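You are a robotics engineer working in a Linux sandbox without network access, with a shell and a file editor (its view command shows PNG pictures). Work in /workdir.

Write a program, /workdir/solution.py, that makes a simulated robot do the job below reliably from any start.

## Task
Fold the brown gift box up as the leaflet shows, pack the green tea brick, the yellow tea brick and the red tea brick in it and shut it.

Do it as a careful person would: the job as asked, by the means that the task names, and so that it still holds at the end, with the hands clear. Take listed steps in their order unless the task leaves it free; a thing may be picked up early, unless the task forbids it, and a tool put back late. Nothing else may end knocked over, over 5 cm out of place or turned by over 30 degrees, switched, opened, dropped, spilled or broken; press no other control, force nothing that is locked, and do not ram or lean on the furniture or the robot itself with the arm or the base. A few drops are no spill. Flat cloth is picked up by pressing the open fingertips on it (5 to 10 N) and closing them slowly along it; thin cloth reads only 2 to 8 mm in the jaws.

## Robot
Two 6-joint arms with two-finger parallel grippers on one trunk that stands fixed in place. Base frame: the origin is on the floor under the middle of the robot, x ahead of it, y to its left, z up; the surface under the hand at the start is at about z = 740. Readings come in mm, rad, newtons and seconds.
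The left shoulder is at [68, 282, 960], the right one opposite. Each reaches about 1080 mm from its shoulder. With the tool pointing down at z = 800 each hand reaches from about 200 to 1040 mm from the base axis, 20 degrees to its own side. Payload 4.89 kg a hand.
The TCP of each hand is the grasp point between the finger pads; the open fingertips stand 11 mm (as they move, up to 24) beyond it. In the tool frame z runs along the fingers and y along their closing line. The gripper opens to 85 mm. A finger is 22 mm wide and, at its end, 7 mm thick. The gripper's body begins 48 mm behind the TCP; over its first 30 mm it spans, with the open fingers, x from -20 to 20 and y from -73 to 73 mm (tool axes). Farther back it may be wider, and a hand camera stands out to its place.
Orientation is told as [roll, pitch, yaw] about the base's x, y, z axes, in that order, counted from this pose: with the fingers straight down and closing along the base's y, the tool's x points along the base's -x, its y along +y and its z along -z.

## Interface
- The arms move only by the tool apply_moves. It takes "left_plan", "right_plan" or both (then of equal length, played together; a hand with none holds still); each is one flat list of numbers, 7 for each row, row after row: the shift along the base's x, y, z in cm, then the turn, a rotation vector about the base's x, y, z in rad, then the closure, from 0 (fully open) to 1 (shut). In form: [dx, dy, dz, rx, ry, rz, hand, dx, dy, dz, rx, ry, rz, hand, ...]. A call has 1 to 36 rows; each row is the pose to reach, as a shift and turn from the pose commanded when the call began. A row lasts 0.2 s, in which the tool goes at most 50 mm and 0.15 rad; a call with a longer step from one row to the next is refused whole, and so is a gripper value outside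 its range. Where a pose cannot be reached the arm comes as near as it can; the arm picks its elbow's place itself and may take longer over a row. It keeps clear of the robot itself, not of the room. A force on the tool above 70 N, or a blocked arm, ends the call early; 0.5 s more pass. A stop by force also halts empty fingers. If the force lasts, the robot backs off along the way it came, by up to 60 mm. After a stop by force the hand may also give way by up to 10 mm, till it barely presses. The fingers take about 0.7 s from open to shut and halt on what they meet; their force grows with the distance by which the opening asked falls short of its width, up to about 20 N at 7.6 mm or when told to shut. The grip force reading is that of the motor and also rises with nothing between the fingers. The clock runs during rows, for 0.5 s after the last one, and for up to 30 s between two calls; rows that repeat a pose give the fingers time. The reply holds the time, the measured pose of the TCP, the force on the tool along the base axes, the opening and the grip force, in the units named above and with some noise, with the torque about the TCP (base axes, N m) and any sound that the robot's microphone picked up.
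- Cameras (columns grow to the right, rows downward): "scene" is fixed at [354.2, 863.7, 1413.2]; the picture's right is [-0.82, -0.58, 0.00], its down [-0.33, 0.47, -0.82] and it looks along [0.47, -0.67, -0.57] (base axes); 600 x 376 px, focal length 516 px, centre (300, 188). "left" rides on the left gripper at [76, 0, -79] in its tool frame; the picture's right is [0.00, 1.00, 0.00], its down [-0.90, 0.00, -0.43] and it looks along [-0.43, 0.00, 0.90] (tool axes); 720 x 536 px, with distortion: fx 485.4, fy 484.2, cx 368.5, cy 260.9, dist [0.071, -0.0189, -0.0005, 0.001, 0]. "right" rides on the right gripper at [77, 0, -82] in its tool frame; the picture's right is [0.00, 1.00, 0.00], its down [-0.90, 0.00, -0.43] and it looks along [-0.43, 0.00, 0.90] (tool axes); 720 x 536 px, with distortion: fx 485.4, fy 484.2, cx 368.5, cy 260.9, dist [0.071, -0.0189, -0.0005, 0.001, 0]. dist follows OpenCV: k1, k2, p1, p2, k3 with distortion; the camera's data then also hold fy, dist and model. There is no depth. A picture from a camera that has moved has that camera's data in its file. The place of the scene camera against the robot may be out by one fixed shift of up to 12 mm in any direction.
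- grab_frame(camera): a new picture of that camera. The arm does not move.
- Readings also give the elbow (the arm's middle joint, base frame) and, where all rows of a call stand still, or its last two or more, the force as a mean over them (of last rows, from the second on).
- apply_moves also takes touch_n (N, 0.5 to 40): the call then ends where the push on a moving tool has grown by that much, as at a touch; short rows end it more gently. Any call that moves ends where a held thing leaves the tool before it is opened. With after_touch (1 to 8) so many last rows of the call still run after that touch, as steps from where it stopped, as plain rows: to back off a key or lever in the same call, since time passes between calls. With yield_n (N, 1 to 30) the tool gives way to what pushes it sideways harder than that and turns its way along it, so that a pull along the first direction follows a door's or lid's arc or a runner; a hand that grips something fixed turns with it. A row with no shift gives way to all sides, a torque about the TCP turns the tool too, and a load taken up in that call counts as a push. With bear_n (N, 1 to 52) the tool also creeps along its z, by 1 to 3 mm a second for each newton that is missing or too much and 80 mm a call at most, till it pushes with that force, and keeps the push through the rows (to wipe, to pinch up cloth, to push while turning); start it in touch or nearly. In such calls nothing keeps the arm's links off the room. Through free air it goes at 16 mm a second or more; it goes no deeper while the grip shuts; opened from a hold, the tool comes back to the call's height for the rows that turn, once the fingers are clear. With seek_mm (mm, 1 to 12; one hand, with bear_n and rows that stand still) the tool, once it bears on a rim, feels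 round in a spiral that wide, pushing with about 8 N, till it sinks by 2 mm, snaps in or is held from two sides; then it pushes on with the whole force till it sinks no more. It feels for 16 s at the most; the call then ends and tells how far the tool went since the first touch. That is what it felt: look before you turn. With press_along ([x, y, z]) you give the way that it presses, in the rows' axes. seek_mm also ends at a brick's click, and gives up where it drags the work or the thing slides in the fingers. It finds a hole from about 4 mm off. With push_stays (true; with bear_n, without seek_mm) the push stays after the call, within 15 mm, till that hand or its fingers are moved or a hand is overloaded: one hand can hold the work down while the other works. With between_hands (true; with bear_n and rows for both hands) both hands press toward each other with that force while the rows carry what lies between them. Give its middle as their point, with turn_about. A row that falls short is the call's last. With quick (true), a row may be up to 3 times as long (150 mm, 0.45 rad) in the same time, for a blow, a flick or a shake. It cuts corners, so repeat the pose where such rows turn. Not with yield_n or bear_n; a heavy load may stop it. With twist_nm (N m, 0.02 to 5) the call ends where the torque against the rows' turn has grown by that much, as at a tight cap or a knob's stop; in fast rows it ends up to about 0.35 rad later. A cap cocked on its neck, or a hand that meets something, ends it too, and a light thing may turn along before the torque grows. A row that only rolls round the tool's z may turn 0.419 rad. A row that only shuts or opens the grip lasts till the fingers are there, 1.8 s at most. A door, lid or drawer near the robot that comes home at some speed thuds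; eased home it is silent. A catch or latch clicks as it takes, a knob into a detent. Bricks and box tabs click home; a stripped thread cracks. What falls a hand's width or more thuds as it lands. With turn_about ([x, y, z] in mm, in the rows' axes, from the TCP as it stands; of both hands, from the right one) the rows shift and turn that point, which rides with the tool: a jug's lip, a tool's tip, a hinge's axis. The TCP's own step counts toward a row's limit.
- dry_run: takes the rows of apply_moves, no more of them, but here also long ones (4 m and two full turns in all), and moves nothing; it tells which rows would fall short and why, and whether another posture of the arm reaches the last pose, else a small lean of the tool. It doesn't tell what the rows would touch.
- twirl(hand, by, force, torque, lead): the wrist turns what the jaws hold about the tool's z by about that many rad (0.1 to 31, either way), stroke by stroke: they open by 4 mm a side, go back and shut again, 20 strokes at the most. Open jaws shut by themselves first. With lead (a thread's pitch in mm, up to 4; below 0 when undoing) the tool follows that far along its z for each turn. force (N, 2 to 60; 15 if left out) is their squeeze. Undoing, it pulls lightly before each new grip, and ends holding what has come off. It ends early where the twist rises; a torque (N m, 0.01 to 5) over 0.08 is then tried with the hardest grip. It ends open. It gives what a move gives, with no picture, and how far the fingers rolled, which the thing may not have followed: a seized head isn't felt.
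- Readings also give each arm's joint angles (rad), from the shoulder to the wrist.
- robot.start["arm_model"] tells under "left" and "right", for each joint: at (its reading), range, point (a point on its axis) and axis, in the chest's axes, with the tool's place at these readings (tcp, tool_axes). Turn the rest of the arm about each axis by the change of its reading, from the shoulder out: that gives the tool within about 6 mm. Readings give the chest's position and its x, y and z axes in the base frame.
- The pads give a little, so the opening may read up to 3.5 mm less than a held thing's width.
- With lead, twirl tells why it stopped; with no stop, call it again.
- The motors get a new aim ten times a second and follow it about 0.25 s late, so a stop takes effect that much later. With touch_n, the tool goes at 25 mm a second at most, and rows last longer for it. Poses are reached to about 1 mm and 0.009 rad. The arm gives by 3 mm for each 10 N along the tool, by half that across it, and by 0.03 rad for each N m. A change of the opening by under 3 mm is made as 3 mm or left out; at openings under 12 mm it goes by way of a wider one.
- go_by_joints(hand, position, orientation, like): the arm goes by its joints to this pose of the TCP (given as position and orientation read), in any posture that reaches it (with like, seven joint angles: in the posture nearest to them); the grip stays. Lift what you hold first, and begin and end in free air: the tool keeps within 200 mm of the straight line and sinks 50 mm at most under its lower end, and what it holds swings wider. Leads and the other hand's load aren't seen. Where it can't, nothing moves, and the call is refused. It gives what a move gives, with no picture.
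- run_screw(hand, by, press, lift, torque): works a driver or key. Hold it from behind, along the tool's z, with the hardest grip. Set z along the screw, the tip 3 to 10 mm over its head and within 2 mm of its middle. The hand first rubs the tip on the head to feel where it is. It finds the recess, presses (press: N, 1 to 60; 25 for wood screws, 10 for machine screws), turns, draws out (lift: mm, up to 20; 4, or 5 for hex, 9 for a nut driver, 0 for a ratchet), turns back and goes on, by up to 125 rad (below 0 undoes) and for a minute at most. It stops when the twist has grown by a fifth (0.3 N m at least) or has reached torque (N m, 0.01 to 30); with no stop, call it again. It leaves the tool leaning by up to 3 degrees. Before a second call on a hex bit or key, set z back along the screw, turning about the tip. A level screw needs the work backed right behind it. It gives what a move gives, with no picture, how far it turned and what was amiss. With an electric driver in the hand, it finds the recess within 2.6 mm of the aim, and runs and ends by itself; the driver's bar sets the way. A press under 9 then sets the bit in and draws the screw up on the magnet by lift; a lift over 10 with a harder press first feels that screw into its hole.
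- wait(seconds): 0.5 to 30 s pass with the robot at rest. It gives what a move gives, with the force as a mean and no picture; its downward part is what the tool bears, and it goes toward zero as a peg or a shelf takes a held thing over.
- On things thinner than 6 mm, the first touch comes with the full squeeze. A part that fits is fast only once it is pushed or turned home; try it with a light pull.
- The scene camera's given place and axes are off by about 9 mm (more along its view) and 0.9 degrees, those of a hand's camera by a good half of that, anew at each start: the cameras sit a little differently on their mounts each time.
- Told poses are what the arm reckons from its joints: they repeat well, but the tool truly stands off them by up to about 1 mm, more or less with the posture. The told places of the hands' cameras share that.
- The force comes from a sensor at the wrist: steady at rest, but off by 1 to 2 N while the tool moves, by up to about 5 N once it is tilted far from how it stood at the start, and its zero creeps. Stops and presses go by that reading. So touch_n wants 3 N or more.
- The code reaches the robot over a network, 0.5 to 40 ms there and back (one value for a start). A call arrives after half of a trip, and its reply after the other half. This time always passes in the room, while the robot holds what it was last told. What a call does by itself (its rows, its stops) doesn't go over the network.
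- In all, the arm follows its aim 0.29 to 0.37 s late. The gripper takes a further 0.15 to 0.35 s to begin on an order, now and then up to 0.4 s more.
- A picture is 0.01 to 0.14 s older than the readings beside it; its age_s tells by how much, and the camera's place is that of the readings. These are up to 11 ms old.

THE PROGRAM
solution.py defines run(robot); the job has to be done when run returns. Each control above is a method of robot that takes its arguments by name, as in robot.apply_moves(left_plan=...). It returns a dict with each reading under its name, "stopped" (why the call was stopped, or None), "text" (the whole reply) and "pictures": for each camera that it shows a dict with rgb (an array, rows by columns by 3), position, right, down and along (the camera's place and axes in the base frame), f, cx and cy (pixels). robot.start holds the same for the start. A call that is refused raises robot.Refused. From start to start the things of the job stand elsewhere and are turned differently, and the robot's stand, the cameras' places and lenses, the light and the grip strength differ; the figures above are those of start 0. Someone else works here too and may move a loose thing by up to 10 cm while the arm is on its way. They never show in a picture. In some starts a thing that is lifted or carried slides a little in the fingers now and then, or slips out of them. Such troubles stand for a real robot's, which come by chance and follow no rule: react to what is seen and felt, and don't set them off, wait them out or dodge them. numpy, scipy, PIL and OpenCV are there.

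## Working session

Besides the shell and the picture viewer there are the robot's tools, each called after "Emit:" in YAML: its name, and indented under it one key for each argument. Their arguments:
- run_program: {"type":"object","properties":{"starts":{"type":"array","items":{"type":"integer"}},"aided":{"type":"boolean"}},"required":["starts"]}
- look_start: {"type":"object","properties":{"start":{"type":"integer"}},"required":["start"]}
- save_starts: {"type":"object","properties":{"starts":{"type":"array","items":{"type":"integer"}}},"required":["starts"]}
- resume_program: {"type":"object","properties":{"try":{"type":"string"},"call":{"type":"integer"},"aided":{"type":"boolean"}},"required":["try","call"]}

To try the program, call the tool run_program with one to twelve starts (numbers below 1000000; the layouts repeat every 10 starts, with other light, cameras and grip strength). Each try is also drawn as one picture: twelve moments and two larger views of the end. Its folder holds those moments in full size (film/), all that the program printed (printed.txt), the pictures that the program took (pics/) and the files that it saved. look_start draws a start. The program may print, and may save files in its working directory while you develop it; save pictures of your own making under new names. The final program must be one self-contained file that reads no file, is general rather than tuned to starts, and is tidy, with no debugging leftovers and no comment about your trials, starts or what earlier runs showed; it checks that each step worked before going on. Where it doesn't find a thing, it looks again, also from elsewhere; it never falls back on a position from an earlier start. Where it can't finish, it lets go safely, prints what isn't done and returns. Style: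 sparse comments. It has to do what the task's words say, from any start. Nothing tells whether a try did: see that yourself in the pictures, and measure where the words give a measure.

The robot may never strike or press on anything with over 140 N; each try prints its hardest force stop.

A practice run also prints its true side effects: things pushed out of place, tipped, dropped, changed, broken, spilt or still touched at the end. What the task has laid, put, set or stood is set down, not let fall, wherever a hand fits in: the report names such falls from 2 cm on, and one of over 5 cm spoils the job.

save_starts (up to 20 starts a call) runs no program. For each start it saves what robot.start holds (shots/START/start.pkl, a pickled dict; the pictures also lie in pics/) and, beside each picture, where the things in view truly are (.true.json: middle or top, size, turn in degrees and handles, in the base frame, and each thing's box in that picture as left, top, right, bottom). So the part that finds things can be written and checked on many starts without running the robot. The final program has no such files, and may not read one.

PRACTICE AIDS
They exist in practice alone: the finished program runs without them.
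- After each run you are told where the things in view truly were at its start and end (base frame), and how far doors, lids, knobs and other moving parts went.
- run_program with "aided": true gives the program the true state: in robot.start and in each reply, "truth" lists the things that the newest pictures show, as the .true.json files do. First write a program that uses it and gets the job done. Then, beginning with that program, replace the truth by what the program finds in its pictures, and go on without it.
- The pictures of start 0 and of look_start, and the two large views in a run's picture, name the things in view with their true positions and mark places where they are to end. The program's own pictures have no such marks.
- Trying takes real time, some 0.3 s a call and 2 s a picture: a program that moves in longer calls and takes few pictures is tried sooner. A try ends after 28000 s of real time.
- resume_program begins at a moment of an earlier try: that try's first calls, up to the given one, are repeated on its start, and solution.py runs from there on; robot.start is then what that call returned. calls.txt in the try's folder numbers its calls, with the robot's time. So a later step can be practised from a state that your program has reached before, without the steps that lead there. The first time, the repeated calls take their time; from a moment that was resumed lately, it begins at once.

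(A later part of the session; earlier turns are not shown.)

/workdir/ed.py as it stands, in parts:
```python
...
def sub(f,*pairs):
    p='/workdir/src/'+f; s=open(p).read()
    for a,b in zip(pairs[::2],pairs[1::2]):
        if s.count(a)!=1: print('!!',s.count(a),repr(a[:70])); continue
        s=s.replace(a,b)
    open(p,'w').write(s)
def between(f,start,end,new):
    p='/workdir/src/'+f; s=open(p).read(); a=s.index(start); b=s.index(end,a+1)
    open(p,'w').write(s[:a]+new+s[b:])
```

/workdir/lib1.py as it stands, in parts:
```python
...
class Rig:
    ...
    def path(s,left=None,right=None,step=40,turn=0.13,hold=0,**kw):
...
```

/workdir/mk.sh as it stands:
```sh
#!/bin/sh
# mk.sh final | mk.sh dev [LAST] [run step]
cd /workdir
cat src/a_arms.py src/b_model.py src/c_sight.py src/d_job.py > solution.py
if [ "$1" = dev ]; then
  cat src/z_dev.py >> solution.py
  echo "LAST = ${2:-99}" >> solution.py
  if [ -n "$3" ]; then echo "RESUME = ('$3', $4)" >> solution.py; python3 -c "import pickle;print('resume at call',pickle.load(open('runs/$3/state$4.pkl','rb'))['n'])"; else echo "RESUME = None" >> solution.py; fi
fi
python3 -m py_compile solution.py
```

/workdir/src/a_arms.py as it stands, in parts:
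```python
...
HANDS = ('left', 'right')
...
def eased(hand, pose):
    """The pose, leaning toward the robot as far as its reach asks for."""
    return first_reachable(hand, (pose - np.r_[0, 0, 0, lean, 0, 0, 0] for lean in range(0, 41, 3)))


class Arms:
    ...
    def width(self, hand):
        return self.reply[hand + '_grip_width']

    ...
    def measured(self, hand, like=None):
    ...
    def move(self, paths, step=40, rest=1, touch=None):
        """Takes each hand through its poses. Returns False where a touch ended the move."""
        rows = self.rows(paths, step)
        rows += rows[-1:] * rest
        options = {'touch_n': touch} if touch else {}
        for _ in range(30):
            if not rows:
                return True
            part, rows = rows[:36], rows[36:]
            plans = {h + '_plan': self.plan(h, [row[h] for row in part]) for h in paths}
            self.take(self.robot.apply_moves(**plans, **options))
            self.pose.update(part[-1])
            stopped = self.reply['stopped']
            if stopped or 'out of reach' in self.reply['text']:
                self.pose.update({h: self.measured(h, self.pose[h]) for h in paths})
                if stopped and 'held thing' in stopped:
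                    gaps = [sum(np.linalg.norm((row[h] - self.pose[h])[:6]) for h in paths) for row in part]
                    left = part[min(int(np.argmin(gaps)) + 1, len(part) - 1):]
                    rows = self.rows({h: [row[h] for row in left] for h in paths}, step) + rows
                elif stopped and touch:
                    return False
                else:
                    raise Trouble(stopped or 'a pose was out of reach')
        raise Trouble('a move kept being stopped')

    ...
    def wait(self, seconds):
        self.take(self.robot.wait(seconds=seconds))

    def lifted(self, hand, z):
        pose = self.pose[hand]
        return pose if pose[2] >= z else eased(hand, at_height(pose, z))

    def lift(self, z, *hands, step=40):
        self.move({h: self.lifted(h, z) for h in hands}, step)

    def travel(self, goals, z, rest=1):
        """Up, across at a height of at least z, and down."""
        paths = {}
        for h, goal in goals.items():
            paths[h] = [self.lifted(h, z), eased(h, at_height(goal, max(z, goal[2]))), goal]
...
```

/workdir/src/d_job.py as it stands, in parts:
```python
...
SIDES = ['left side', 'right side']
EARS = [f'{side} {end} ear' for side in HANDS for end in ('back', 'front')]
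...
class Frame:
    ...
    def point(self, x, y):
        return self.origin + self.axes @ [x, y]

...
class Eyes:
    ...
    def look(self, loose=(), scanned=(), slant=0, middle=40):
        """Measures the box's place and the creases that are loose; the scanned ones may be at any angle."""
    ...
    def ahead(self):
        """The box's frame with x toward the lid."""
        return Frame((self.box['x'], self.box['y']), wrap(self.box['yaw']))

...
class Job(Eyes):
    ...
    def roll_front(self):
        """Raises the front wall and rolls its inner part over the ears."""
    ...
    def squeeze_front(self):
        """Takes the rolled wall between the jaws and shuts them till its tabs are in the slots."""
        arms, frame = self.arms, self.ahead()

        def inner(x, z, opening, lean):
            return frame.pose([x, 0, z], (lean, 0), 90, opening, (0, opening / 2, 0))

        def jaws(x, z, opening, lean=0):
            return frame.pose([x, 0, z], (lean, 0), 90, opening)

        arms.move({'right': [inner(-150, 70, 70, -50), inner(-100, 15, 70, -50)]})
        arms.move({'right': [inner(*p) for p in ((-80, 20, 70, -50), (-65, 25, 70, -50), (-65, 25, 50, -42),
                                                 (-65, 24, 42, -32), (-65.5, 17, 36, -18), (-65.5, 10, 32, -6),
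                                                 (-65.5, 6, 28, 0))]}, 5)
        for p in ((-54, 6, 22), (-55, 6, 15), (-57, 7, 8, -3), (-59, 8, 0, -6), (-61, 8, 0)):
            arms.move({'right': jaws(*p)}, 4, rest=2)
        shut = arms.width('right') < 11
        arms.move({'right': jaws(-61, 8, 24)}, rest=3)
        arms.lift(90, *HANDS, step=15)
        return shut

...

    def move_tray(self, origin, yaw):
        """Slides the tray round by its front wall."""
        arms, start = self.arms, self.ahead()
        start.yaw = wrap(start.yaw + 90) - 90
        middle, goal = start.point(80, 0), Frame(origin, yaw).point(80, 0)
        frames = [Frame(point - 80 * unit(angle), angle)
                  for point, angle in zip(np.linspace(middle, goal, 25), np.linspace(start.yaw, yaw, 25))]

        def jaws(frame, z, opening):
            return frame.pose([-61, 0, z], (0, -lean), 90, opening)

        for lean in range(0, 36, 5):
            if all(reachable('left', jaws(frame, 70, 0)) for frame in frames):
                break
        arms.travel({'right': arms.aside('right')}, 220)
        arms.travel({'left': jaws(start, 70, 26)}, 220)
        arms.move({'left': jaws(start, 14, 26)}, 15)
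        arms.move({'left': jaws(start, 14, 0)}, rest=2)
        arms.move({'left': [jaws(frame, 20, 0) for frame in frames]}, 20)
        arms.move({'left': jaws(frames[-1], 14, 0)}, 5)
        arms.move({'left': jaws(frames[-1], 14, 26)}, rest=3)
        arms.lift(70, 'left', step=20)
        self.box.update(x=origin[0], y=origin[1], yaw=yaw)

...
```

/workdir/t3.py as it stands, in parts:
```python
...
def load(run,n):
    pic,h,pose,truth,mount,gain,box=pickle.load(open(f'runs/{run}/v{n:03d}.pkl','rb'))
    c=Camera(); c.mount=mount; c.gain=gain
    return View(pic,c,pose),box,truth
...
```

```bash
cd /workdir; sed -n 140,152p runs/034_start0/full.txt; for s in 1 2 3; do echo "#### $s"; awk '/== 5 fold_front/{f=1} f{print; n++} n>24{exit}' runs/034_start$s/full.txt | tail -15; done
```

```text
[129] r:[-57   0   6] F[1.1 0.3 0. ] w10.9 box[ 3 -1] 1  FW=90 IW=112 LBE=88 LFE=90 LS=88 RBE=88 RFE=90 RS=88 WT=66
[130] l:[47 -1  6] F[-3.6 -0.6  6.4] r:[-59  -1   6] F[ 2.8  0.3 -2.7] w11.2 box[ 1 -1] -0 1 FW=90 IW=112 LBE=88 LFE=90 LS=88 RBE=88 RFE=90 RS=88 WT=66
[131] l:[48 -1  5] F[-2.  -0.4  3.5] r:[-60   0   7] F[2.5 0.5 0.3] w9.3 box[0 0] -0 1 FW=90 IW=114 LBE=88 LFE=90 LS=88 RBE=88 RFE=90 RS=88 WT=66
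[132] l:[48 -1  5] F[-2.4 -1.   3.6] r:[-61   0   8] F[2.3 1.  0. ] w25.3 box[ 0 -1] -0  FW=89 IW=105 LBE=88 LFE=90 LS=88 RBE=88 RFE=90 RS=88 WT=63
[133] l:[47 -1 98] F[-0.5 -0.2  0. ] r:[-61   0  90] F[-0.5  0.4 -0.1] w25.3 box[-13   0] -0 13 BW=1 FW=85 IW=90 LBE=88 LFE=89 LS=89 LID=1 RBE=88 RFE=89 RS=89 WT=53
[134] l:[ 12 113 290] F[ 0.   0.  -0.6] r:[  13 -115  282] F[-0.1  1.2 -0.5] w9.3 box[  13 -160] -89 23 BW=-1 FW=90 IW=113 LBE=88 LFE=90 LS=89 RBE=88 RFE=90 RS=89 WT=66
  [136] fit q0.28 [486.1  69.9 -88.2] err[-131.9  228.9    1.8] FW=90 WT=88
  [136] fit q0.28 [486.1  69.9 -88.2] err[-131.9  228.9    1.8] FW=90 WT=88 | BW=-1 FW=90 IW=113 LBE=88 LFE=90 LS=89 RBE=88 RFE=90 RS=89 WT=66
  [136] fit q0.30 [479.9  84.9 -96.6] err[-138.1  243.9   -6.6] FW=98 WT=88
  [136] fit q0.30 [479.9  84.9 -96.6] err[-138.1  243.9   -6.6] FW=98 WT=88 | BW=-1 FW=90 IW=113 LBE=88 LFE=90 LS=89 RBE=88 RFE=90 RS=89 WT=66
[137] l:[-29 111 283] F[ 0.8  0.4 -0.4] r:[ -29 -114  275] F[0.3 1.5 0. ] w9.3 box[ -23 -160] -91 24 BW=-1 FW=90 IW=113 LBE=88 LFE=90 LS=89 RBE=88 RFE=90 RS=89 WT=66
  [139] fit q0.07 [ 523.2 -131.   -34.6] err[-58.8  27.   57.4] FW=90 WT=88
  [139] fit q0.07 [ 523.2 -131.   -34.6] err[-58.8  27.   57.4] FW=90 WT=88 | BW=-1 FW=90 IW=113 LBE=88 LFE=90 LS=89 RBE=88 RFE=90 RS=89 WT=66
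#### 1
[135] l:[46  0  4] F[-2.6 -0.8 19.3] r:[-140    0   90] F[1.5 0.4 0.5] box[ 1 -2] -0  FW=53 IW=46 LBE=88 LFE=85 LS=87 RBE=88 RFE=85 RS=87 WT=45
[136] l:[47  0  4] F[-2.8 -1.2 19.2] r:[-78   0  43] F[1.2 0.6 1.6] w70.6 box[ 1 -2] -0  FW=53 IW=46 LBE=88 LFE=85 LS=87 RBE=88 RFE=85 RS=87 WT=45
[137] l:[48  0  4] F[-0.3 -1.4 18.3] r:[-52   1   7] F[ 1.  -0.3  1.6] w26.9 box[ 2 -2] -0  FW=88 IW=81 LBE=88 LFE=89 LS=88 RBE=88 RFE=89 RS=88 WT=76
[138] l:[48  0  4] F[-0.3 -1.3 18.4] r:[-54   1   6] F[2.8 0.1 0.7] w21.8 box[ 2 -2] -0  FW=88 IW=87 LBE=88 LFE=90 LS=88 RBE=88 RFE=90 RS=88 WT=76
[139] l:[48  0  4] F[-0.1 -1.1 18.1] r:[-56   1   6] F[-1.4 -2.3  0.2] w16.4 box[ 2 -2] -0  FW=89 IW=97 LBE=88 LFE=90 LS=88 RBE=88 RFE=90 RS=88 WT=74
[140] l:[48  0  4] F[ 0.2 -0.9 18.1] r:[-58   1   6] F[-1.  -2.1 -0.4] w10.9 box[ 2 -2] -0  FW=90 IW=108 LBE=88 LFE=90 LS=88 RBE=88 RFE=90 RS=88 WT=70
[141] l:[47  0  4] F[-1.5 -1.1 19. ] r:[-59   1   7] F[ 7.3  2.  -4. ] w11.7 box[ 2 -2] -0  FW=90 IW=109 LBE=88 LFE=90 LS=88 RBE=88 RFE=90 RS=88 WT=69
[142] l:[47  0  4] F[-1.7 -0.8 18.9] r:[-60   1   7] F[ 4.2  0.4 -3.7] w9.4 box[ 1 -2] -0  FW=90 IW=109 LBE=88 LFE=90 LS=88 RBE=88 RFE=90 RS=88 WT=71
[143] l:[47  0  4] F[-1.3 -0.9 18.7] r:[-61   1   9] F[ 0.9  0.8 -0.4] w24.2 box[ 1 -2] -0  FW=90 IW=108 LBE=88 LFE=90 LS=88 RBE=88 RFE=90 RS=88 WT=71
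[144] l:[46  0 89] F[ 0.3 -0.8  0.7] r:[-61   1  90] F[ 1.1  0.1 -0.1] w24.2 box[ 1 -1] -0  FW=90 IW=108 LBE=88 LFE=90 LS=88 RBE=88 RFE=90 RS=88 WT=71
[145] l:[ 12 114 282] F[-0.4 -1.1  0.7] r:[  10 -114  282] F[0.8 0.1 0.7] box[ 1 -1] -0  FW=90 IW=108 LBE=88 LFE=90 LS=88 RBE=88 RFE=90 RS=88 WT=71
  [147] fit q0.98 [655.6   0.7   0.2] err[-1.4  0.7  0.2] FW=92 WT=87
  [147] fit q0.95 [657.2   0.7   0.2] err[0.2 0.7 0.2] FW=90 WT=87
  [147] fit q0.95 [657.2   0.7   0.2] err[0.2 0.7 0.2] FW=90 WT=87 | FW=90 IW=108 LBE=88 LFE=90 LS=88 RBE=88 RFE=90 RS=88 WT=71
== 6 turn_round from call 147
#### 2
[126] l:[47  0  4] F[-0.7 -0.3 20. ] r:[-140    0   90] F[ 1.7 -0.1 -0.2] box[1 0] 0  FW=53 IW=50 LBE=88 LFE=85 LS=87 RBE=88 RFE=85 RS=87 WT=40
[127] l:[47  0  4] F[-1.5 -0.8 20.3] r:[-78   0  42] F[ 0.9 -0.5  0.5] w70.9 box[1 0] 0  FW=53 IW=51 LBE=88 LFE=85 LS=87 RBE=88 RFE=85 RS=87 WT=40
[128] l:[48  0  4] F[ 0.5 -0.7 19.7] r:[-51  -1   7] F[1.5 0.4 2. ] w27.9 box[2 0] 0  FW=88 IW=88 LBE=88 LFE=89 LS=87 RBE=88 RFE=89 RS=87 WT=66
  [129] STOP stopped in row 3 (right hand): the held thing left the tool; the commanded pose is now the measured one
[129] r:[-54  -1   5] F[0.7 0.3 0.6] w21.2 box[2 0] 0  FW=89 IW=98 LBE=88 LFE=90 LS=88 RBE=88 RFE=90 RS=88 WT=66
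[130] r:[-54   0   5] F[0.3 0.1 0.3] w21.2 box[2 0] -1  FW=89 IW=98 LBE=88 LFE=90 LS=88 RBE=88 RFE=90 RS=88 WT=66
[131] l:[48  0  5] F[ 2.2 -0.3  3.7] r:[-56  -1   5] F[-1.6 -0.2  0. ] w14.8 box[3 1] -1  FW=89 IW=106 LBE=88 LFE=90 LS=88 RBE=88 RFE=90 RS=88 WT=67
[132] l:[48  0  6] F[-0.1 -0.4  5.1] r:[-57  -1   6] F[ 1.4  0.4 -3.8] w10.4 box[3 0] 0  FW=90 IW=113 LBE=88 LFE=90 LS=88 RBE=88 RFE=90 RS=88 WT=66
[133] l:[47 -1  7] F[-4.  -0.9  9. ] r:[-59  -1   4] F[ 5.2  0.9 -7.7] w10.4 box[2 0] -1 2 FW=90 IW=114 LBE=88 LFE=90 LS=88 RBE=88 RFE=90 RS=88 WT=66
[134] l:[47  0  5] F[-1.6 -0.3  4.8] r:[-60   0   7] F[ 2.9  0.3 -1.9] w9.2 box[1 1] -1 1 BW=1 FW=90 IW=114 LBE=88 LFE=90 LS=88 RBE=88 RFE=90 RS=88 WT=66
[135] l:[47  0  5] F[-1.1 -1.   4.5] r:[-61  -1   8] F[ 3.2  0.5 -0.8] w24.8 box[0 0] -1  FW=89 IW=107 LBE=88 LFE=90 LS=88 RBE=88 RFE=90 RS=88 WT=61
[136] l:[47  0 99] F[ 0.4 -0.7  0.6] r:[-61   0  91] F[ 0.5 -0.3 -0.9] w24.8 box[-13   0] -1 15 FW=88 IW=98 LBE=87 LFE=89 LS=88 RBE=88 RFE=89 RS=88 WT=56
  [137] STOP stopped in row 16 (left hand): the force on the tool passed its limit at 80 N (the readings are from after the
[137] l:[ 28  47 274] F[ 0.6 -0.8  0.3] r:[-29 -49 254] F[ 0.7  0.5 -0.6] w35.6 box[-34 -79] -53 56 FW=82 IW=86 LBE=86 LFE=89 LS=88 RBE=86 RFE=89 RS=88 WT=44
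FAILED 137 Trouble('stopped in row 16 (left hand): the force on the tool passed its limit at 80 N (the readings are from after the stop); the commanded pose is now the measured one') move:154 < travel:176 < pictures:565 < look:608 < look:1152
#### 3
[121] l:[47  0  5] F[-1.4  0.6 17.8] r:[-38   0  27] F[4.8 0.4 7.3] box[2 1] 0  FW=88 IW=86 LBE=87 LFE=89 LS=87 RBE=90 RFE=89 RS=87 WT=70
[122] l:[47  0  5] F[-2.2  0.3 17.7] r:[-39   0  26] F[2.8 0.6 6.4] box[2 1] 0  FW=88 IW=86 LBE=87 LFE=89 LS=88 RBE=90 RFE=89 RS=88 WT=72
[123] l:[47  0  5] F[-2.2  0.5 18.1] r:[-140    0   90] F[0.7 3.3 1.1] box[2 1] 0  FW=53 IW=50 LBE=87 LFE=85 LS=87 RBE=90 RFE=85 RS=87 WT=42
[124] l:[47  0  5] F[-2.5 -0.  18.1] r:[-77   0  42] F[1.2 3.7 1.9] w70.5 box[2 1] 0  FW=53 IW=50 LBE=87 LFE=85 LS=87 RBE=90 RFE=85 RS=87 WT=42
[125] l:[47  0  5] F[-1.3  0.2 17.3] r:[-51   0   7] F[-0.3  0.7  0.8] w28.4 box[3 1] 0  FW=88 IW=87 LBE=87 LFE=89 LS=87 RBE=90 RFE=89 RS=87 WT=67
[126] l:[47  0  5] F[-1.2  0.3 17.8] r:[-54   0   6] F[1.3 0.4 0.8] w22.4 box[3 1] 0  FW=88 IW=95 LBE=87 LFE=90 LS=88 RBE=90 RFE=90 RS=88 WT=67
[127] l:[47  0  5] F[-0.8  0.4 18. ] r:[-57   0   6] F[-4.9  0.3  1.2] w13.5 box[3 1] 0  FW=90 IW=105 LBE=87 LFE=90 LS=88 RBE=90 RFE=90 RS=88 WT=69
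[128] l:[48  0  5] F[-0.4 -0.  17.6] r:[-58   0   6] F[-2.5  0.2 -1.4] w10.5 box[3 1] 0  FW=90 IW=110 LBE=87 LFE=90 LS=88 RBE=90 RFE=90 RS=88 WT=68
[129] l:[46  0  5] F[-3.2 -0.4 18.3] r:[-59  -1   6] F[ 6.3  1.6 -5.7] w11.1 box[2 1] 0  FW=90 IW=113 LBE=87 LFE=90 LS=88 RBE=90 RFE=90 RS=88 WT=66
[130] l:[46  0  5] F[-2.8 -0.1 18.7] r:[-60   0   7] F[ 2.4  0.9 -3.8] w9.2 box[2 1] 0  FW=90 IW=113 LBE=87 LFE=90 LS=88 RBE=90 RFE=90 RS=88 WT=67
[131] l:[46  0  5] F[-2.9 -0.4 18. ] r:[-60   0   9] F[1.6 0.8 1.8] w24.3 box[2 1] 0  FW=89 IW=104 LBE=87 LFE=90 LS=88 RBE=90 RFE=90 RS=88 WT=65
[132] l:[45  0 90] F[-0.9 -0.  -0.9] r:[-61   0  90] F[-0.6  0.4  0. ] w24.8 box[-11   1] 0 13 FW=87 IW=93 LBE=87 LFE=89 LS=88 RBE=90 RFE=89 RS=88 WT=58
  [133] STOP stopped in row 17 (left hand): the force on the tool passed its limit at 80 N (the readings are from after the
[133] l:[ 26  48 268] F[-0.7 -0.9 -1. ] r:[-28 -49 254] F[-0.7 -0.1  1.4] w34.0 box[-23 -57] -37 43 BW=3 FW=77 IW=79 LBE=86 LFE=88 LS=87 LID=3 RBE=89 RFE=88 RS=88 WT=42
FAILED 133 Trouble('stopped in row 17 (left hand): the force on the tool passed its limit at 80 N (the readings are from after the stop); the commanded pose is now the measured one') move:154 < travel:176 < pictures:565 < look:608 < look:1152
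```

View /workdir/runs/034_start0/film.png

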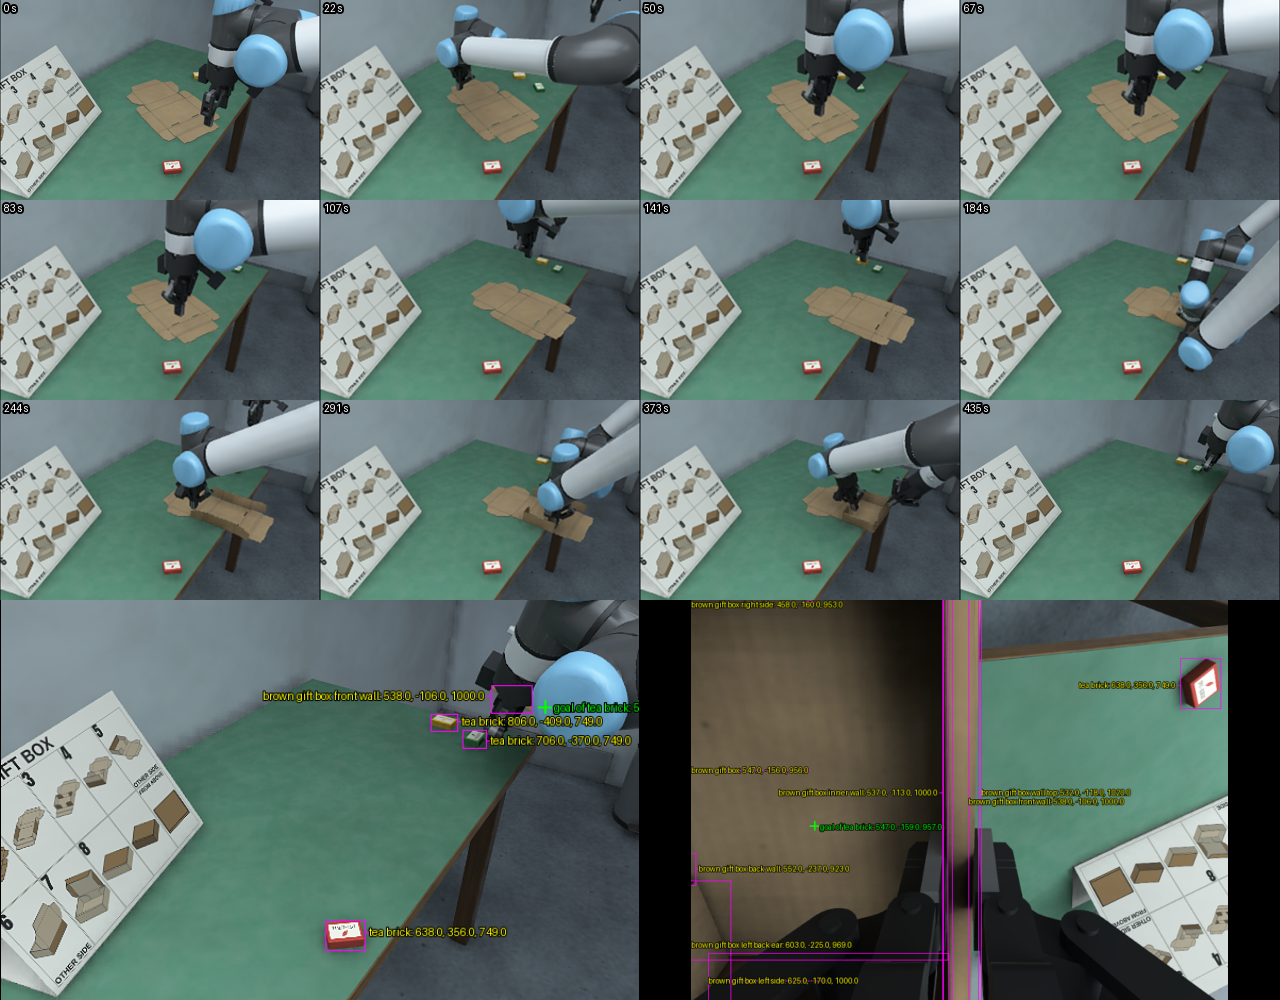

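```bash
cd /workdir; cat runs/034_start1/log.txt | cut -c1-260; awk '/== 6 turn_round/{f=1} /== 9/{exit} f{print}' runs/034_start1/full.txt | cut -c1-200
```

```text
== 0 survey from call 0
  [24] fit q0.96 [765.8 -70.2  28.1] err[-0.2  0.8  0.1]  [-0.7 -2.3  0.1  0.1 -0.2  0.4] [-0.8 -1.4  2.8  0.1 -0.5 -0.1]
== 1 clear_bricks from call 24 edge 624.9 0.2
== 2 line_up from call 60
  [67] fit q1.00 [711.5 -11.8   6.4] err[0.5 1.2 0.4] 
  [74] fit q0.99 [657.9  -2.3   2.3] err[0.9 0.7 0.3] 
  [81] fit q0.99 [650.9   0.1   0.8] err[-0.1  1.1 -0.2] 
== 3 fold_sides from call 81
  [98] fit q0.99 [653.7   0.9   0.2] err[0.7 0.9 0.2] LS=87 RS=86 LBE=-11 LFE=-8 RBE=-13 RFE=-12 | LBE=-12 LFE=-12 LS=86 RBE=-13 RFE=-13 RS=87
== 4 fold_ears from call 98
  [125] fit q1.00 [656.3   0.6   0.2] err[0.3 1.6 0.2] LS=83 RS=84 LBE=88 LFE=78 RBE=94 RFE=71 | LBE=88 LFE=77 LS=82 RBE=88 RFE=76 RS=85
== 5 fold_front from call 125
  [147] fit q0.95 [657.2   0.7   0.2] err[0.2 0.7 0.2] FW=90 WT=87 | FW=90 IW=108 LBE=88 LFE=90 LS=88 RBE=88 RFE=90 RS=88 WT=71
== 6 turn_round from call 147
  [159] fit q0.99 [ 788.6   16.7 -179.5] err[-0.4  0.7  0.5] BW=-0 | FW=90? IW=108 LBE=88 LFE=90 LS=88 RBE=88 RFE=90 RS=88 WT=71
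== 7 click_tabs from call 159
  [161] TEXT ['heard: click, click']
== 8 raise_back from call 163
== 9 fold_lid from call 173
  [192] fit q1.00 [ 791.1   17.  -179.5] err[ 0.1  1.  -0.5] LW=103 RW=107 FL=60 BW=7 tilt=0 | BW=6 FW=89? IW=98? LBE=88 LFE=90? LW=101 LS=89 FL=59 RBE=88 RFE=90 RW=103 RS=89 WT=81
== 10 stand_lid from call 192
  [202] fit q0.94 [ 791.9   16.8 -179.5] err[ 0.9  0.8 -0.5] LW=99 RW=105 FL=58 BW=45 LID=2 | BW=47 FW=89? IW=98? LBE=88 LFE=90? LW=101 LS=89 LID=1 FL=59 RBE=88 RFE=90 RW=103 RS=89 WT=81
== 11 turn_sideways from call 202
  [213] fit q0.99 [730.   2. -90.] err[0. 1. 0.] LW=103 RW=106 FL=59 BW=46 LID=1 | BW=46 FW=90 IW=100 LBE=88? LFE=90? LW=101 LS=89? LID=1 FL=59 RBE=88 RFE=90 RW=103 RS=89 WT=79
== 12 pack from call 213
  [235] fit q0.99 [730.    2.1 -90. ] err[-0.   1.1  0. ] BW=46 FL=59 | BW=46 FW=90 IW=100 LBE=88? LFE=90? LW=101 LS=89? FL=59 RBE=88 RFE=90 RW=103 RS=89 WT=79
  [257] fit q1.00 [730.1   2.  -89.9] err[0.1 1.  0.1] BW=46 FL=59 | BW=46 FW=90 IW=100 LBE=88? LFE=90? LW=101 LS=89? FL=59 RBE=88 RFE=90 RW=103 RS=89 WT=79
  [277] fit q1.00 [729.9   2.1 -89.9] err[-0.1  1.1  0.1] BW=46 FL=59 | BW=46 FW=90 IW=100 LBE=88? LFE=90? LW=101 LS=89? FL=59 RBE=88 RFE=90 RW=103 RS=89 WT=79
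== 13 shut from call 277
  [284] STOP stopped in row 4 (right hand): the held thing left the tool; the commanded pose is now the measured one
  [299] fit q1.00 [731.    6.  -89.7] err[0.  1.  0.3] BW=85 LID=93 | BW=87 FW=90 IW=100 LBE=89? LFE=90 LW=100? LS=89? LID=92 FL=87 RBE=89 RFE=90 RW=103 RS=89 WT=79
END 299 975s BW=87 FW=90 IW=100 LBE=89? LFE=90 LW=100? LS=89? LID=92 FL=87 RBE=89 RFE=90 RW=103 RS=89 WT=79
== 6 turn_round from call 147
[148] r:[ -59 -400  260] F[ 0.8  0.3 -0.2] box[ 0 -1] -0  FW=90 IW=108 LBE=88 LFE=90 LS=88 RBE=88 RFE=90 RS=88 WT=71
[149] l:[-61   0  69] F[-0.4 -0.5  0.5] w26.1 box[ 0 -1] -0  FW=90 IW=108 LBE=88 LFE=90 LS=88 RBE=88 RFE=90 RS=88 WT=71
[150] l:[-60   0  13] F[ 0.4 -0.7  0.4] w26.1 box[ 0 -1] -0  FW=90 IW=108 LBE=88 LFE=90 LS=88 RBE=88 RFE=90 RS=88 WT=71
[151] l:[-60   0  14] F[ 0.4 -0.7  0.4] w9.4 box[ 1 -1] -0  FW=90 IW=109 LBE=88 LFE=90 LS=88 RBE=88 RFE=90 RS=88 WT=71
[152] l:[152 116  19] F[-0.1 -0.8 -0.6] w9.4 box[111  71] -131  FW=90 IW=109 LBE=88 LFE=90 LS=88 RBE=88 RFE=90 RS=88 WT=71
[153] l:[192  14  20] F[-0.5 -0.5 -0.5] w9.4 box[131  15] 180  FW=90 IW=109 LBE=88 LFE=90 LS=88 RBE=88 RFE=90 RS=88 WT=71
[154] l:[192  14  14] F[-0.1  0.1  0.4] w9.4 box[131  15] 180  FW=90 IW=109 LBE=88 LFE=90 LS=88 RBE=88 RFE=90 RS=88 WT=71
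[155] l:[192  14  13] F[-0.1  0.1  0.3] w25.7 box[132  15] 180  FW=90 IW=108 LBE=88 LFE=90 LS=88 RBE=88 RFE=90 RS=88 WT=71
[156] l:[192  14  70] F[-0.2  0.3 -0.4] w25.7 box[132  15] 180  FW=90 IW=108 LBE=88 LFE=90 LS=88 RBE=88 RFE=90 RS=88 WT=71
[157] l:[-68 114 282] F[-1.2 -1.2  0.2] r:[ -70 -113  282] F[ 0.1 -0.5  0.9] box[1 0] -0  FW=90? IW=108 LBE=88 LFE=90 LS=88 RBE=88 RFE=90 RS=88 WT=71
  [159] fit q0.99 [ 788.6   16.7 -179.5] err[-0.4  0.7  0.5] BW=-0
  [159] fit q0.99 [ 788.6   16.7 -179.5] err[-0.4  0.7  0.5] BW=-0 | FW=90? IW=108 LBE=88 LFE=90 LS=88 RBE=88 RFE=90 RS=88 WT=71
== 7 click_tabs from call 159
[160] l:[-185  385  259] F[-0.4 -0.4 -0.3] r:[59  1 58] F[0.9 0.3 0.1] box[ 0 -1] -0  FW=90 IW=108 LBE=88 LFE=90 LS=88 RBE=88 RFE=90 RS=88 WT=71
  [161] TEXT ['heard: click, click']
[161] r:[60  1 48] F[-1.4 -1.6 20. ] box[ 0 -1] -0  FW=89 IW=98 LBE=88 LFE=90 LS=89 RBE=88 RFE=90 RS=89 WT=81
[162] r:[60  1 48] F[-0.5 -0.6 19.5] box[ 1 -1] -0  FW=89 IW=98 LBE=88 LFE=90 LS=89 RBE=88 RFE=90 RS=89 WT=81
[163] r:[59  0 90] F[ 0.9  0.5 -0.1] box[ 0 -1] -0  FW=89 IW=98 LBE=88 LFE=90 LS=89 RBE=88 RFE=90 RS=89 WT=81
== 8 raise_back from call 163
[164] r:[-299  -11  -42] F[1.4 0.9 0.3] box[ 0 -1] -0  FW=89? IW=98 LBE=88 LFE=90 LS=89 RBE=88 RFE=90? RS=89 WT=81?
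[165] l:[-15  14  15] F[-0.  -0.7  0.7] box[ 0 -1] -0  FW=89 IW=98 LBE=88 LFE=90 LS=89 RBE=88 RFE=90 RS=89 WT=81
[166] l:[-15  15   5] F[-6.2  0.5 20.6] box[ 0 -1] -0  FW=89 IW=98 LBE=88 LFE=90 LS=89 RBE=88 RFE=90 RS=89 WT=81
[167] l:[-14  15   5] F[-4.5 -0.2 20.4] r:[-43 -11 179] F[-0.6  1.3  0.9] box[ 0 -1] -0  BW=90 FW=89 IW=98 LBE=90 LFE=90 LS=89? LID=12 FL=6 RBE=90 RFE=90 RS=89 WT=81
[168] l:[-14  15   5] F[-5.   0.  20.5] r:[-299  -11  210] F[ 1.2  0.6 -0.5] box[ 0 -1] 1  BW=38 FW=89 IW=98 LBE=88 LFE=90 LS=89 FL=6? RBE=88 RFE=90 RS=89 WT=81
[169] l:[-14  15   5] F[-4.3 -0.4 20.2] r:[-130   -9   15] F[ 0.8 -0.1  1.4] box[ 1 -1] 1  BW=7 FW=89 IW=98 LBE=88 LFE=90 LS=89? LID=-1 FL=6? RBE=88 RFE=90 RS=89 WT=81
[170] l:[-14  15   5] F[-3.5 -0.5 19.5] r:[-131   -9    7] F[-0.1 -1.2 10.4] box[ 1 -1] 1  FW=89 IW=98 LBE=88 LFE=90 LS=89? FL=6? RBE=88 RFE=90 RS=89 WT=81
[171] l:[-14  15   5] F[-2.9 -0.4 18.9] r:[-131   -9    7] F[-4.  -2.  23.9] box[ 1 -1] 1  FW=89 IW=98 LBE=88 LFE=90 LS=89? FL=6? RBE=88 RFE=90 RS=89 WT=81
[172] l:[-14  15   5] F[-2.6 -0.4 18.7] r:[-131   -9    7] F[-4.1 -1.8 23.9] box[ 1 -1] 1  FW=89 IW=98 LBE=88 LFE=90 LS=89? FL=6? RBE=88 RFE=90 RS=89 WT=81
[173] l:[-15  15  90] F[-1. -1.  0.] r:[-131   -9    7] F[-5.2 -2.1 24.9] box[ 1 -1] 1 3 BW=4 FW=89 IW=98 LBE=88 LFE=90? LS=89? FL=1 RBE=88 RFE=90 RS=89 WT=81
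```

```bash
cd /workdir; python3 - <<'E'
import pickle
h=pickle.load(open('runs/034_start1/hist.pkl','rb'))
T=h[-1][2]
for k,v in T.items(): print(repr(k),v)
print(h[-1][5])
E
cat runs/034_start1/printed.txt | tail -30; tail -5 runs/034_start1/calls.txt
```

```text
'' {'name': 'brown gift box', 'centre': [731.0, 5.0, 741.0], 'size': [173.0, 128.0, 3.0], 'yaw': -180.0, 'tilt': 0, 'foot_top_z': [740.0, 743.0]}
'inside' {'name': 'brown gift box inside', 'top': [731.0, 3.0, 743.0], 'size': [146.0, 91.0], 'yaw': -180.0}
'left back ear' {'name': 'brown gift box left back ear', 'centre': [793.0, -56.0, 764.0], 'handles': [[774.0, -56.0, 756.0]], 'moves': 'turns', 'axis': [-0.02, 0.0, -1.0], 'pivot': [818.0, -56.0, 765.0], 'now': 89.3, 'shut_open': [90.0, 0.0]}
'left side' {'name': 'brown gift box left side', 'centre': [818.0, 5.0, 764.0], 'moves': 'turns', 'axis': [0.0, -1.0, 0.0], 'pivot': [818.0, 5.0, 741.0], 'now': 89.1, 'shut_open': [90.0, 0.0]}
'left lid wing' {'name': 'brown gift box left lid wing', 'centre': [810.0, 1.0, 771.0], 'handles': [[808.0, 11.0, 759.0]], 'moves': 'turns', 'axis': [0.0, 1.0, 0.01], 'pivot': [813.0, -2.0, 787.0], 'now': 100.3, 'shut_open': [90.0, 0.0]}
'left front ear' {'name': 'brown gift box left front ear', 'centre': [789.0, 66.0, 764.0], 'handles': [[767.0, 66.0, 756.0]], 'moves': 'turns', 'axis': [0.02, 0.0, 1.0], 'pivot': [818.0, 66.0, 765.0], 'now': 89.6, 'shut_open': [90.0, 0.0]}
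'right front ear' {'name': 'brown gift box right front ear', 'centre': [673.0, 65.0, 764.0], 'handles': [[695.0, 66.0, 761.0]], 'moves': 'turns', 'axis': [0.02, 0.0, -1.0], 'pivot': [644.0, 65.0, 765.0], 'now': 89.6, 'shut_open': [90.0, 0.0]}
'inner wall' {'name': 'brown gift box inner wall', 'centre': [731.0, 62.0, 766.0], 'handles': [[731.0, 62.0, 752.0]], 'moves': 'turns', 'axis': [1.0, 0.0, 0.0], 'pivot': [731.0, 63.0, 788.0], 'now': 100.1, 'shut_open': [90.0, 0.0]}
'wall top' {'name': 'brown gift box wall top', 'centre': [731.0, 66.0, 787.0], 'moves': 'turns', 'axis': [1.0, 0.0, 0.0], 'pivot': [731.0, 69.0, 786.0], 'now': 78.8, 'shut_open': [90.0, 0.0]}
'back wall' {'name': 'brown gift box back wall', 'centre': [731.0, -60.0, 764.0], 'moves': 'turns', 'axis': [-1.0, 0.0, 0.0], 'pivot': [731.0, -59.0, 741.0], 'now': 87.2, 'shut_open': [90.0, 0.0]}
'front wall' {'name': 'brown gift box front wall', 'centre': [731.0, 69.0, 764.0], 'moves': 'turns', 'axis': [1.0, 0.0, 0.0], 'pivot': [731.0, 69.0, 741.0], 'now': 89.5, 'shut_open': [90.0, 0.0]}
'lid' {'name': 'brown gift box lid', 'centre': [731.0, -2.0, 787.0], 'moves': 'turns', 'axis': [-1.0, 0.0, 0.0], 'pivot': [731.0, -62.0, 786.0], 'now': 92.3, 'shut_open': [90.0, 0.0]}
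'lid flap' {'name': 'brown gift box lid flap', 'centre': [731.0, 58.0, 769.0], 'handles': [[731.0, 58.0, 759.0]], 'moves': 'turns', 'axis': [-1.0, 0.0, 0.0], 'pivot': [731.0, 56.0, 788.0], 'now': 87.2, 'shut_open': [90.0, 0.0]}
'right side' {'name': 'brown gift box right side', 'centre': [644.0, 4.0, 764.0], 'moves': 'turns', 'axis': [0.0, 1.0, 0.0], 'pivot': [645.0, 4.0, 741.0], 'now': 89.1, 'shut_open': [90.0, 0.0]}
'right back ear' {'name': 'brown gift box right back ear', 'centre': [670.0, -56.0, 764.0], 'handles': [[689.0, -57.0, 760.0]], 'moves': 'turns', 'axis': [-0.02, 0.0, 1.0], 'pivot': [645.0, -56.0, 765.0], 'now': 89.4, 'shut_open': [90.0, 0.0]}
'right lid wing' {'name': 'brown gift box right lid wing', 'centre': [653.0, 0.0, 771.0], 'handles': [[656.0, 11.0, 759.0]], 'moves': 'turns', 'axis': [0.0, -1.0, -0.01], 'pivot': [649.0, -3.0, 787.0], 'now': 102.6, 'shut_open': [90.0, 0.0]}
'leaflet' {'name': 'leaflet', 'centre': [1135.0, 325.0, 873.0], 'size': [420.0, 193.0, 265.0], 'yaw': -74.0, 'tilt': 0, 'foot_top_z': [740.0, 1005.0]}
[{'name': 'tea brick', 'centre': [749.0, 30.0, 752.0], 'size': [56.0, 40.0, 18.0], 'yaw': 180.0, 'tilt': 0, 'foot_top_z': [743.0, 761.0]}, {'name': 'tea brick', 'centre': [749.0, -21.0, 752.0], 'size': [56.0, 40.0, 18.0], 'yaw': 180.0, 'tilt': 0, 'foot_top_z': [743.0, 761.0]}, {'name': 'tea brick', 'centre': [688.0, 4.0, 752.0], 'size': [56.0, 40.0, 18.0], 'yaw': 180.0, 'tilt': 0, 'foot_top_z': [743.0, 761.0]}]
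295 909.5 s wait
296 911.3 s apply_moves
297 917.0 s apply_moves
298 917.0 s grab_frame
299 917.1 s grab_frame
```

```bash
cd /workdir; cat ed.py; python3 - <<'E'
import sys; sys.path.insert(0,'.')
from ed import *
sub('src/a_arms.py','''                self.pose.update({h: self.measured(h, self.pose[h]) for h in paths})
                if stopped and 'held thing' in stopped:
                    gaps = [sum(np.linalg.norm((row[h] - self.pose[h])[:6]) for h in paths) for row in part]
                    left = part[min(int(np.argmin(gaps)) + 1, len(part) - 1):]
                    rows = self.rows({h: [row[h] for row in left] for h in paths}, step) + rows
''','''                wanted = dict(self.pose)
                self.pose.update({h: self.measured(h, self.pose[h]) for h in (HANDS if stopped else paths)})
                if stopped and 'held thing' in stopped:
                    gaps = [sum(np.linalg.norm((row[h] - self.pose[h])[:6]) for h in paths) for row in part]
                    left = part[min(int(np.argmin(gaps)) + 1, len(part) - 1):] + rows
                    paths = {h: [row.get(h, wanted[h]) for row in left] for h in HANDS}
                    rows = self.rows(paths, step)
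''','''        self.move({h: self.lifted(h, z) for h in hands}, step)
''','''        self.move({h: self.lifted(h, z) for h in hands}, step)
        for hand in hands:
            pose = self.measured(hand, self.pose[hand])
            if np.linalg.norm((pose - self.pose[hand])[:3]) > 1.5:
                self.pose[hand] = pose
''')
s=open('src/d_job.py').read()
a=s.index("        shut = arms.width('right') < 11"); b=s.index("    def move_tray")
s=s[:a]+'''        return arms.width('right') < 11

    def lock_front(self):
        """Slides the tray onto the table by its squeezed wall, and presses the wall's top till both tabs click."""
        arms, start = self.arms, self.ahead()
        frame = Frame(start.point(75, 0), start.yaw)

        def jaws(opening, z=8, frame=frame):
            return frame.pose([-61, 0, z], spin=90, opening=opening)

        def presser(z):
            return frame.pose([-55, 58, z], (8, 25), -90, corner=(11, 0, 0))

        arms.lift(70, 'left', step=15)
        arms.move({'left': [eased('left', start.pose([45, 90, 80], (8, 25), -90))]})
        arms.move({'right': [jaws(0, 10, start), jaws(0, 10), jaws(0)]}, 12)
        self.box.update(x=frame.origin[0], y=frame.origin[1])
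        arms.move({'left': [presser(75), presser(56)]}, 20)
        for z in (44, 40, 36):
            arms.move({'left': presser(z)}, 3, rest=2)
        arms.move({'right': jaws(13)}, rest=3)
        arms.move({'right': jaws(0)}, rest=3)
        arms.move({'right': jaws(26)}, rest=3)
        arms.move({'left': presser(32)}, 3, rest=2)
        arms.wait(15)
        arms.lift(70, 'right', step=15)
        arms.lift(70, 'left', step=5)

    def fold_front(self):
        self.roll_front()
        self.squeeze_front()
        self.lock_front()
        self.box.update({name: 89 for name in SIDES + EARS[1::2]})
        self.box.update({'front wall': 90, 'wall top': 88, 'inner wall': 92})
        self.look(['front wall', 'wall top'], ['front wall'])

'''+s[b:]
open('src/d_job.py','w').write(s)
E
sh mk.sh dev 6 034_start0 5
```

```text
import sys
def sub(f,*pairs):
    p='/workdir/src/'+f; s=open(p).read()
    for a,b in zip(pairs[::2],pairs[1::2]):
        if s.count(a)!=1: print('!!',s.count(a),repr(a[:70])); continue
        s=s.replace(a,b)
    open(p,'w').write(s)
def between(f,start,end,new):
    p='/workdir/src/'+f; s=open(p).read(); a=s.index(start); b=s.index(end,a+1)
    open(p,'w').write(s[:a]+new+s[b:])
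resume at call 113Traceback (most recent call last):
  File "<stdin>", line 3, in <module>
  File "/workdir/ed.py", line 3, in sub
    p='/workdir/src/'+f; s=open(p).read()
                           ~~~~^^^
FileNotFoundError: [Errno 2] No such file or directory: '/workdir/src/src/a_arms.py'
```

```bash
cd /workdir; python3 - <<'E'
import sys; sys.path.insert(0,'.')
from ed import *
sub('a_arms.py','''                self.pose.update({h: self.measured(h, self.pose[h]) for h in paths})
                if stopped and 'held thing' in stopped:
                    gaps = [sum(np.linalg.norm((row[h] - self.pose[h])[:6]) for h in paths) for row in part]
                    left = part[min(int(np.argmin(gaps)) + 1, len(part) - 1):]
                    rows = self.rows({h: [row[h] for row in left] for h in paths}, step) + rows
''','''                wanted = dict(self.pose)
                self.pose.update({h: self.measured(h, self.pose[h]) for h in (HANDS if stopped else paths)})
                if stopped and 'held thing' in stopped:
                    gaps = [sum(np.linalg.norm((row[h] - self.pose[h])[:6]) for h in paths) for row in part]
                    left = part[min(int(np.argmin(gaps)) + 1, len(part) - 1):] + rows
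                    paths = {h: [row.get(h, wanted[h]) for row in left] for h in HANDS}
                    rows = self.rows(paths, step)
''','''        self.move({h: self.lifted(h, z) for h in hands}, step)
''','''        self.move({h: self.lifted(h, z) for h in hands}, step)
        for hand in hands:
            pose = self.measured(hand, self.pose[hand])
            if np.linalg.norm((pose - self.pose[hand])[:3]) > 1.5:
                self.pose[hand] = pose
''')
between('d_job.py',"        shut = arms.width('right') < 11","    def move_tray",'''        return arms.width('right') < 11

    def lock_front(self):
        """Slides the tray onto the table by its squeezed wall, and presses the wall's top till both tabs click."""
        arms, start = self.arms, self.ahead()
        frame = Frame(start.point(75, 0), start.yaw)

        def jaws(opening, z=8, frame=frame):
            return frame.pose([-61, 0, z], spin=90, opening=opening)

        def presser(z):
            return frame.pose([-55, 58, z], (8, 25), -90, corner=(11, 0, 0))

        arms.lift(70, 'left', step=15)
        arms.move({'left': [eased('left', start.pose([45, 90, 80], (8, 25), -90))]})
        arms.move({'right': [jaws(0, 10, start), jaws(0, 10), jaws(0)]}, 12)
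        self.box.update(x=frame.origin[0], y=frame.origin[1])
        arms.move({'left': [presser(75), presser(56)]}, 20)
        for z in (44, 40, 36):
            arms.move({'left': presser(z)}, 3, rest=2)
        arms.move({'right': jaws(13)}, rest=3)
        arms.move({'right': jaws(0)}, rest=3)
        arms.move({'right': jaws(26)}, rest=3)
        arms.move({'left': presser(32)}, 3, rest=2)
        arms.wait(15)
        arms.lift(70, 'right', step=15)
        arms.lift(70, 'left', step=5)

    def fold_front(self):
        self.roll_front()
        self.squeeze_front()
        self.lock_front()
        self.box.update({name: 89 for name in SIDES + EARS[1::2]})
        self.box.update({'front wall': 90, 'wall top': 88, 'inner wall': 92})
        self.look(['front wall', 'wall top'], ['front wall'])

''')
E
sh mk.sh dev 6 034_start0 5
```

```text
resume at call 113
```

Emit:
resume_program:
  try: "034_start0"
  call: 113
  aided: true

```text
start 0: the program ran to its end; ended at 467 s after 35 calls; force stops 0; side effects: none; picture: runs/035_start0/film.png
truly, at the start (base frame, mm): brown gift box middle [776.0, 100.0, 741.0], turned -113.0 degrees; tea brick middle [710.0, -158.0, 749.0], turned -48.0 degrees; brown gift box inside top [778.0, 99.0, 743.0], turned -113.0 degrees; tea brick middle [834.0, -204.0, 749.0], turned 38.0 degrees; tea brick middle [638.0, 356.0, 749.0], turned 41.0 degrees; brown gift box inner wall middle [649.0, 154.0, 741.0], turned to 0.0 degrees (shut 90.0, open 0.0); brown gift box left front ear middle [737.0, 235.0, 741.0], turned to -0.0 degrees (shut 90.0, open 0.0); brown gift box wall top middle [673.0, 144.0, 741.0], turned to -0.0 degrees (shut 90.0, open 0.0); brown gift box front wall middle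 [696.0, 134.0, 741.0], turned to -0.0 degrees (shut 90.0, open 0.0); brown gift box right side middle [733.0, 0.0, 741.0], turned to 0.0 degrees (shut 90.0, open 0.0); brown gift box right back ear middle [813.0, -34.0, 741.0], turned to 0.0 degrees (shut 90.0, open 0.0); brown gift box right front ear middle [651.0, 35.0, 741.0], turned to -0.0 degrees (shut 90.0, open 0.0); brown gift box left side middle [819.0, 200.0, 741.0], turned to 0.0 degrees (shut 90.0, open 0.0); brown gift box right lid wing middle [895.0, -58.0, 741.0], turned to 0.0 degrees (shut 90.0, open 0.0); brown gift box back wall middle [856.0, 66.0, 741.0], turned to -0.0 degrees (shut 90.0, open 0.0); brown gift box lid middle [931.0, 34.0, 741.0], turned to -0.0 degrees (shut 90.0, open 0.0)
truly, at the end (base frame, mm): brown gift box middle [681.0, 1.0, 742.0], turned -89.0 degrees; tea brick middle [706.0, -370.0, 749.0], turned -90.0 degrees; brown gift box inside top [682.0, 1.0, 743.0], turned -89.0 degrees; tea brick middle [806.0, -409.0, 749.0], turned 0.0 degrees; tea brick middle [638.0, 356.0, 749.0], turned 41.0 degrees; brown gift box left side middle [680.0, 88.0, 764.0], turned to 88.7 degrees (shut 90.0, open 0.0); brown gift box left back ear middle [741.0, 63.0, 764.0], turned to 88.2 degrees (shut 90.0, open 0.0); brown gift box wall top middle [620.0, 0.0, 787.0], turned to 81.0 degrees (shut 90.0, open 0.0); brown gift box left front ear middle [619.0, 58.0, 765.0], turned to 89.6 degrees (shut 90.0, open 0.0); brown gift box inner wall middle [623.0, 0.0, 765.0], turned to 97.9 degrees (shut 90.0, open 0.0); brown gift box front wall middle [616.0, 0.0, 764.0], turned to 89.4 degrees (shut 90.0, open 0.0); brown gift box right side middle [682.0, -86.0, 764.0], turned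 to 88.7 degrees (shut 90.0, open 0.0); brown gift box right back ear middle [743.0, -60.0, 764.0], turned to 88.2 degrees (shut 90.0, open 0.0); brown gift box back wall middle [767.0, 2.0, 742.0], turned to -0.0 degrees (shut 90.0, open 0.0); brown gift box left lid wing middle [850.0, 101.0, 742.0], turned to 0.0 degrees (shut 90.0, open 0.0); brown gift box lid middle [849.0, 3.0, 742.0], turned to 0.1 degrees (shut 90.0, open 0.0)
truly, parts that move: brown gift box inner wall turns from 90 (shut) to 0 (open) degrees: 0 at the start, 0 to 116 on the way, 97.9 at the end; brown gift box left front ear turns from 90 (shut) to 0 (open) degrees: -0 at the start, -26.1 to 132.2 on the way, 89.6 at the end; brown gift box wall top turns from 90 (shut) to 0 (open) degrees: -0 at the start, -0 to 81 on the way, 81 at the end; brown gift box front wall turns from 90 (shut) to 0 (open) degrees: -0 at the start, -0.1 to 92.9 on the way, 89.4 at the end; brown gift box right side turns from 90 (shut) to 0 (open) degrees: 0 at the start, 0 to 145.9 on the way, 88.7 at the end; brown gift box right back ear turns from 90 (shut) to 0 (open) degrees: 0 at the start, -27.8 to 148.6 on the way, 88.2 at the end; brown gift box right front ear turns from 90 (shut) to 0 (open) degrees: -0 at the start, -27.8 to 130.1 on the way, 89.6 at the end; brown gift box left side turns from 90 (shut) to 0 (open) degrees: 0 at the start, 0 to 145.3 on the way, 88.7 at the end
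```

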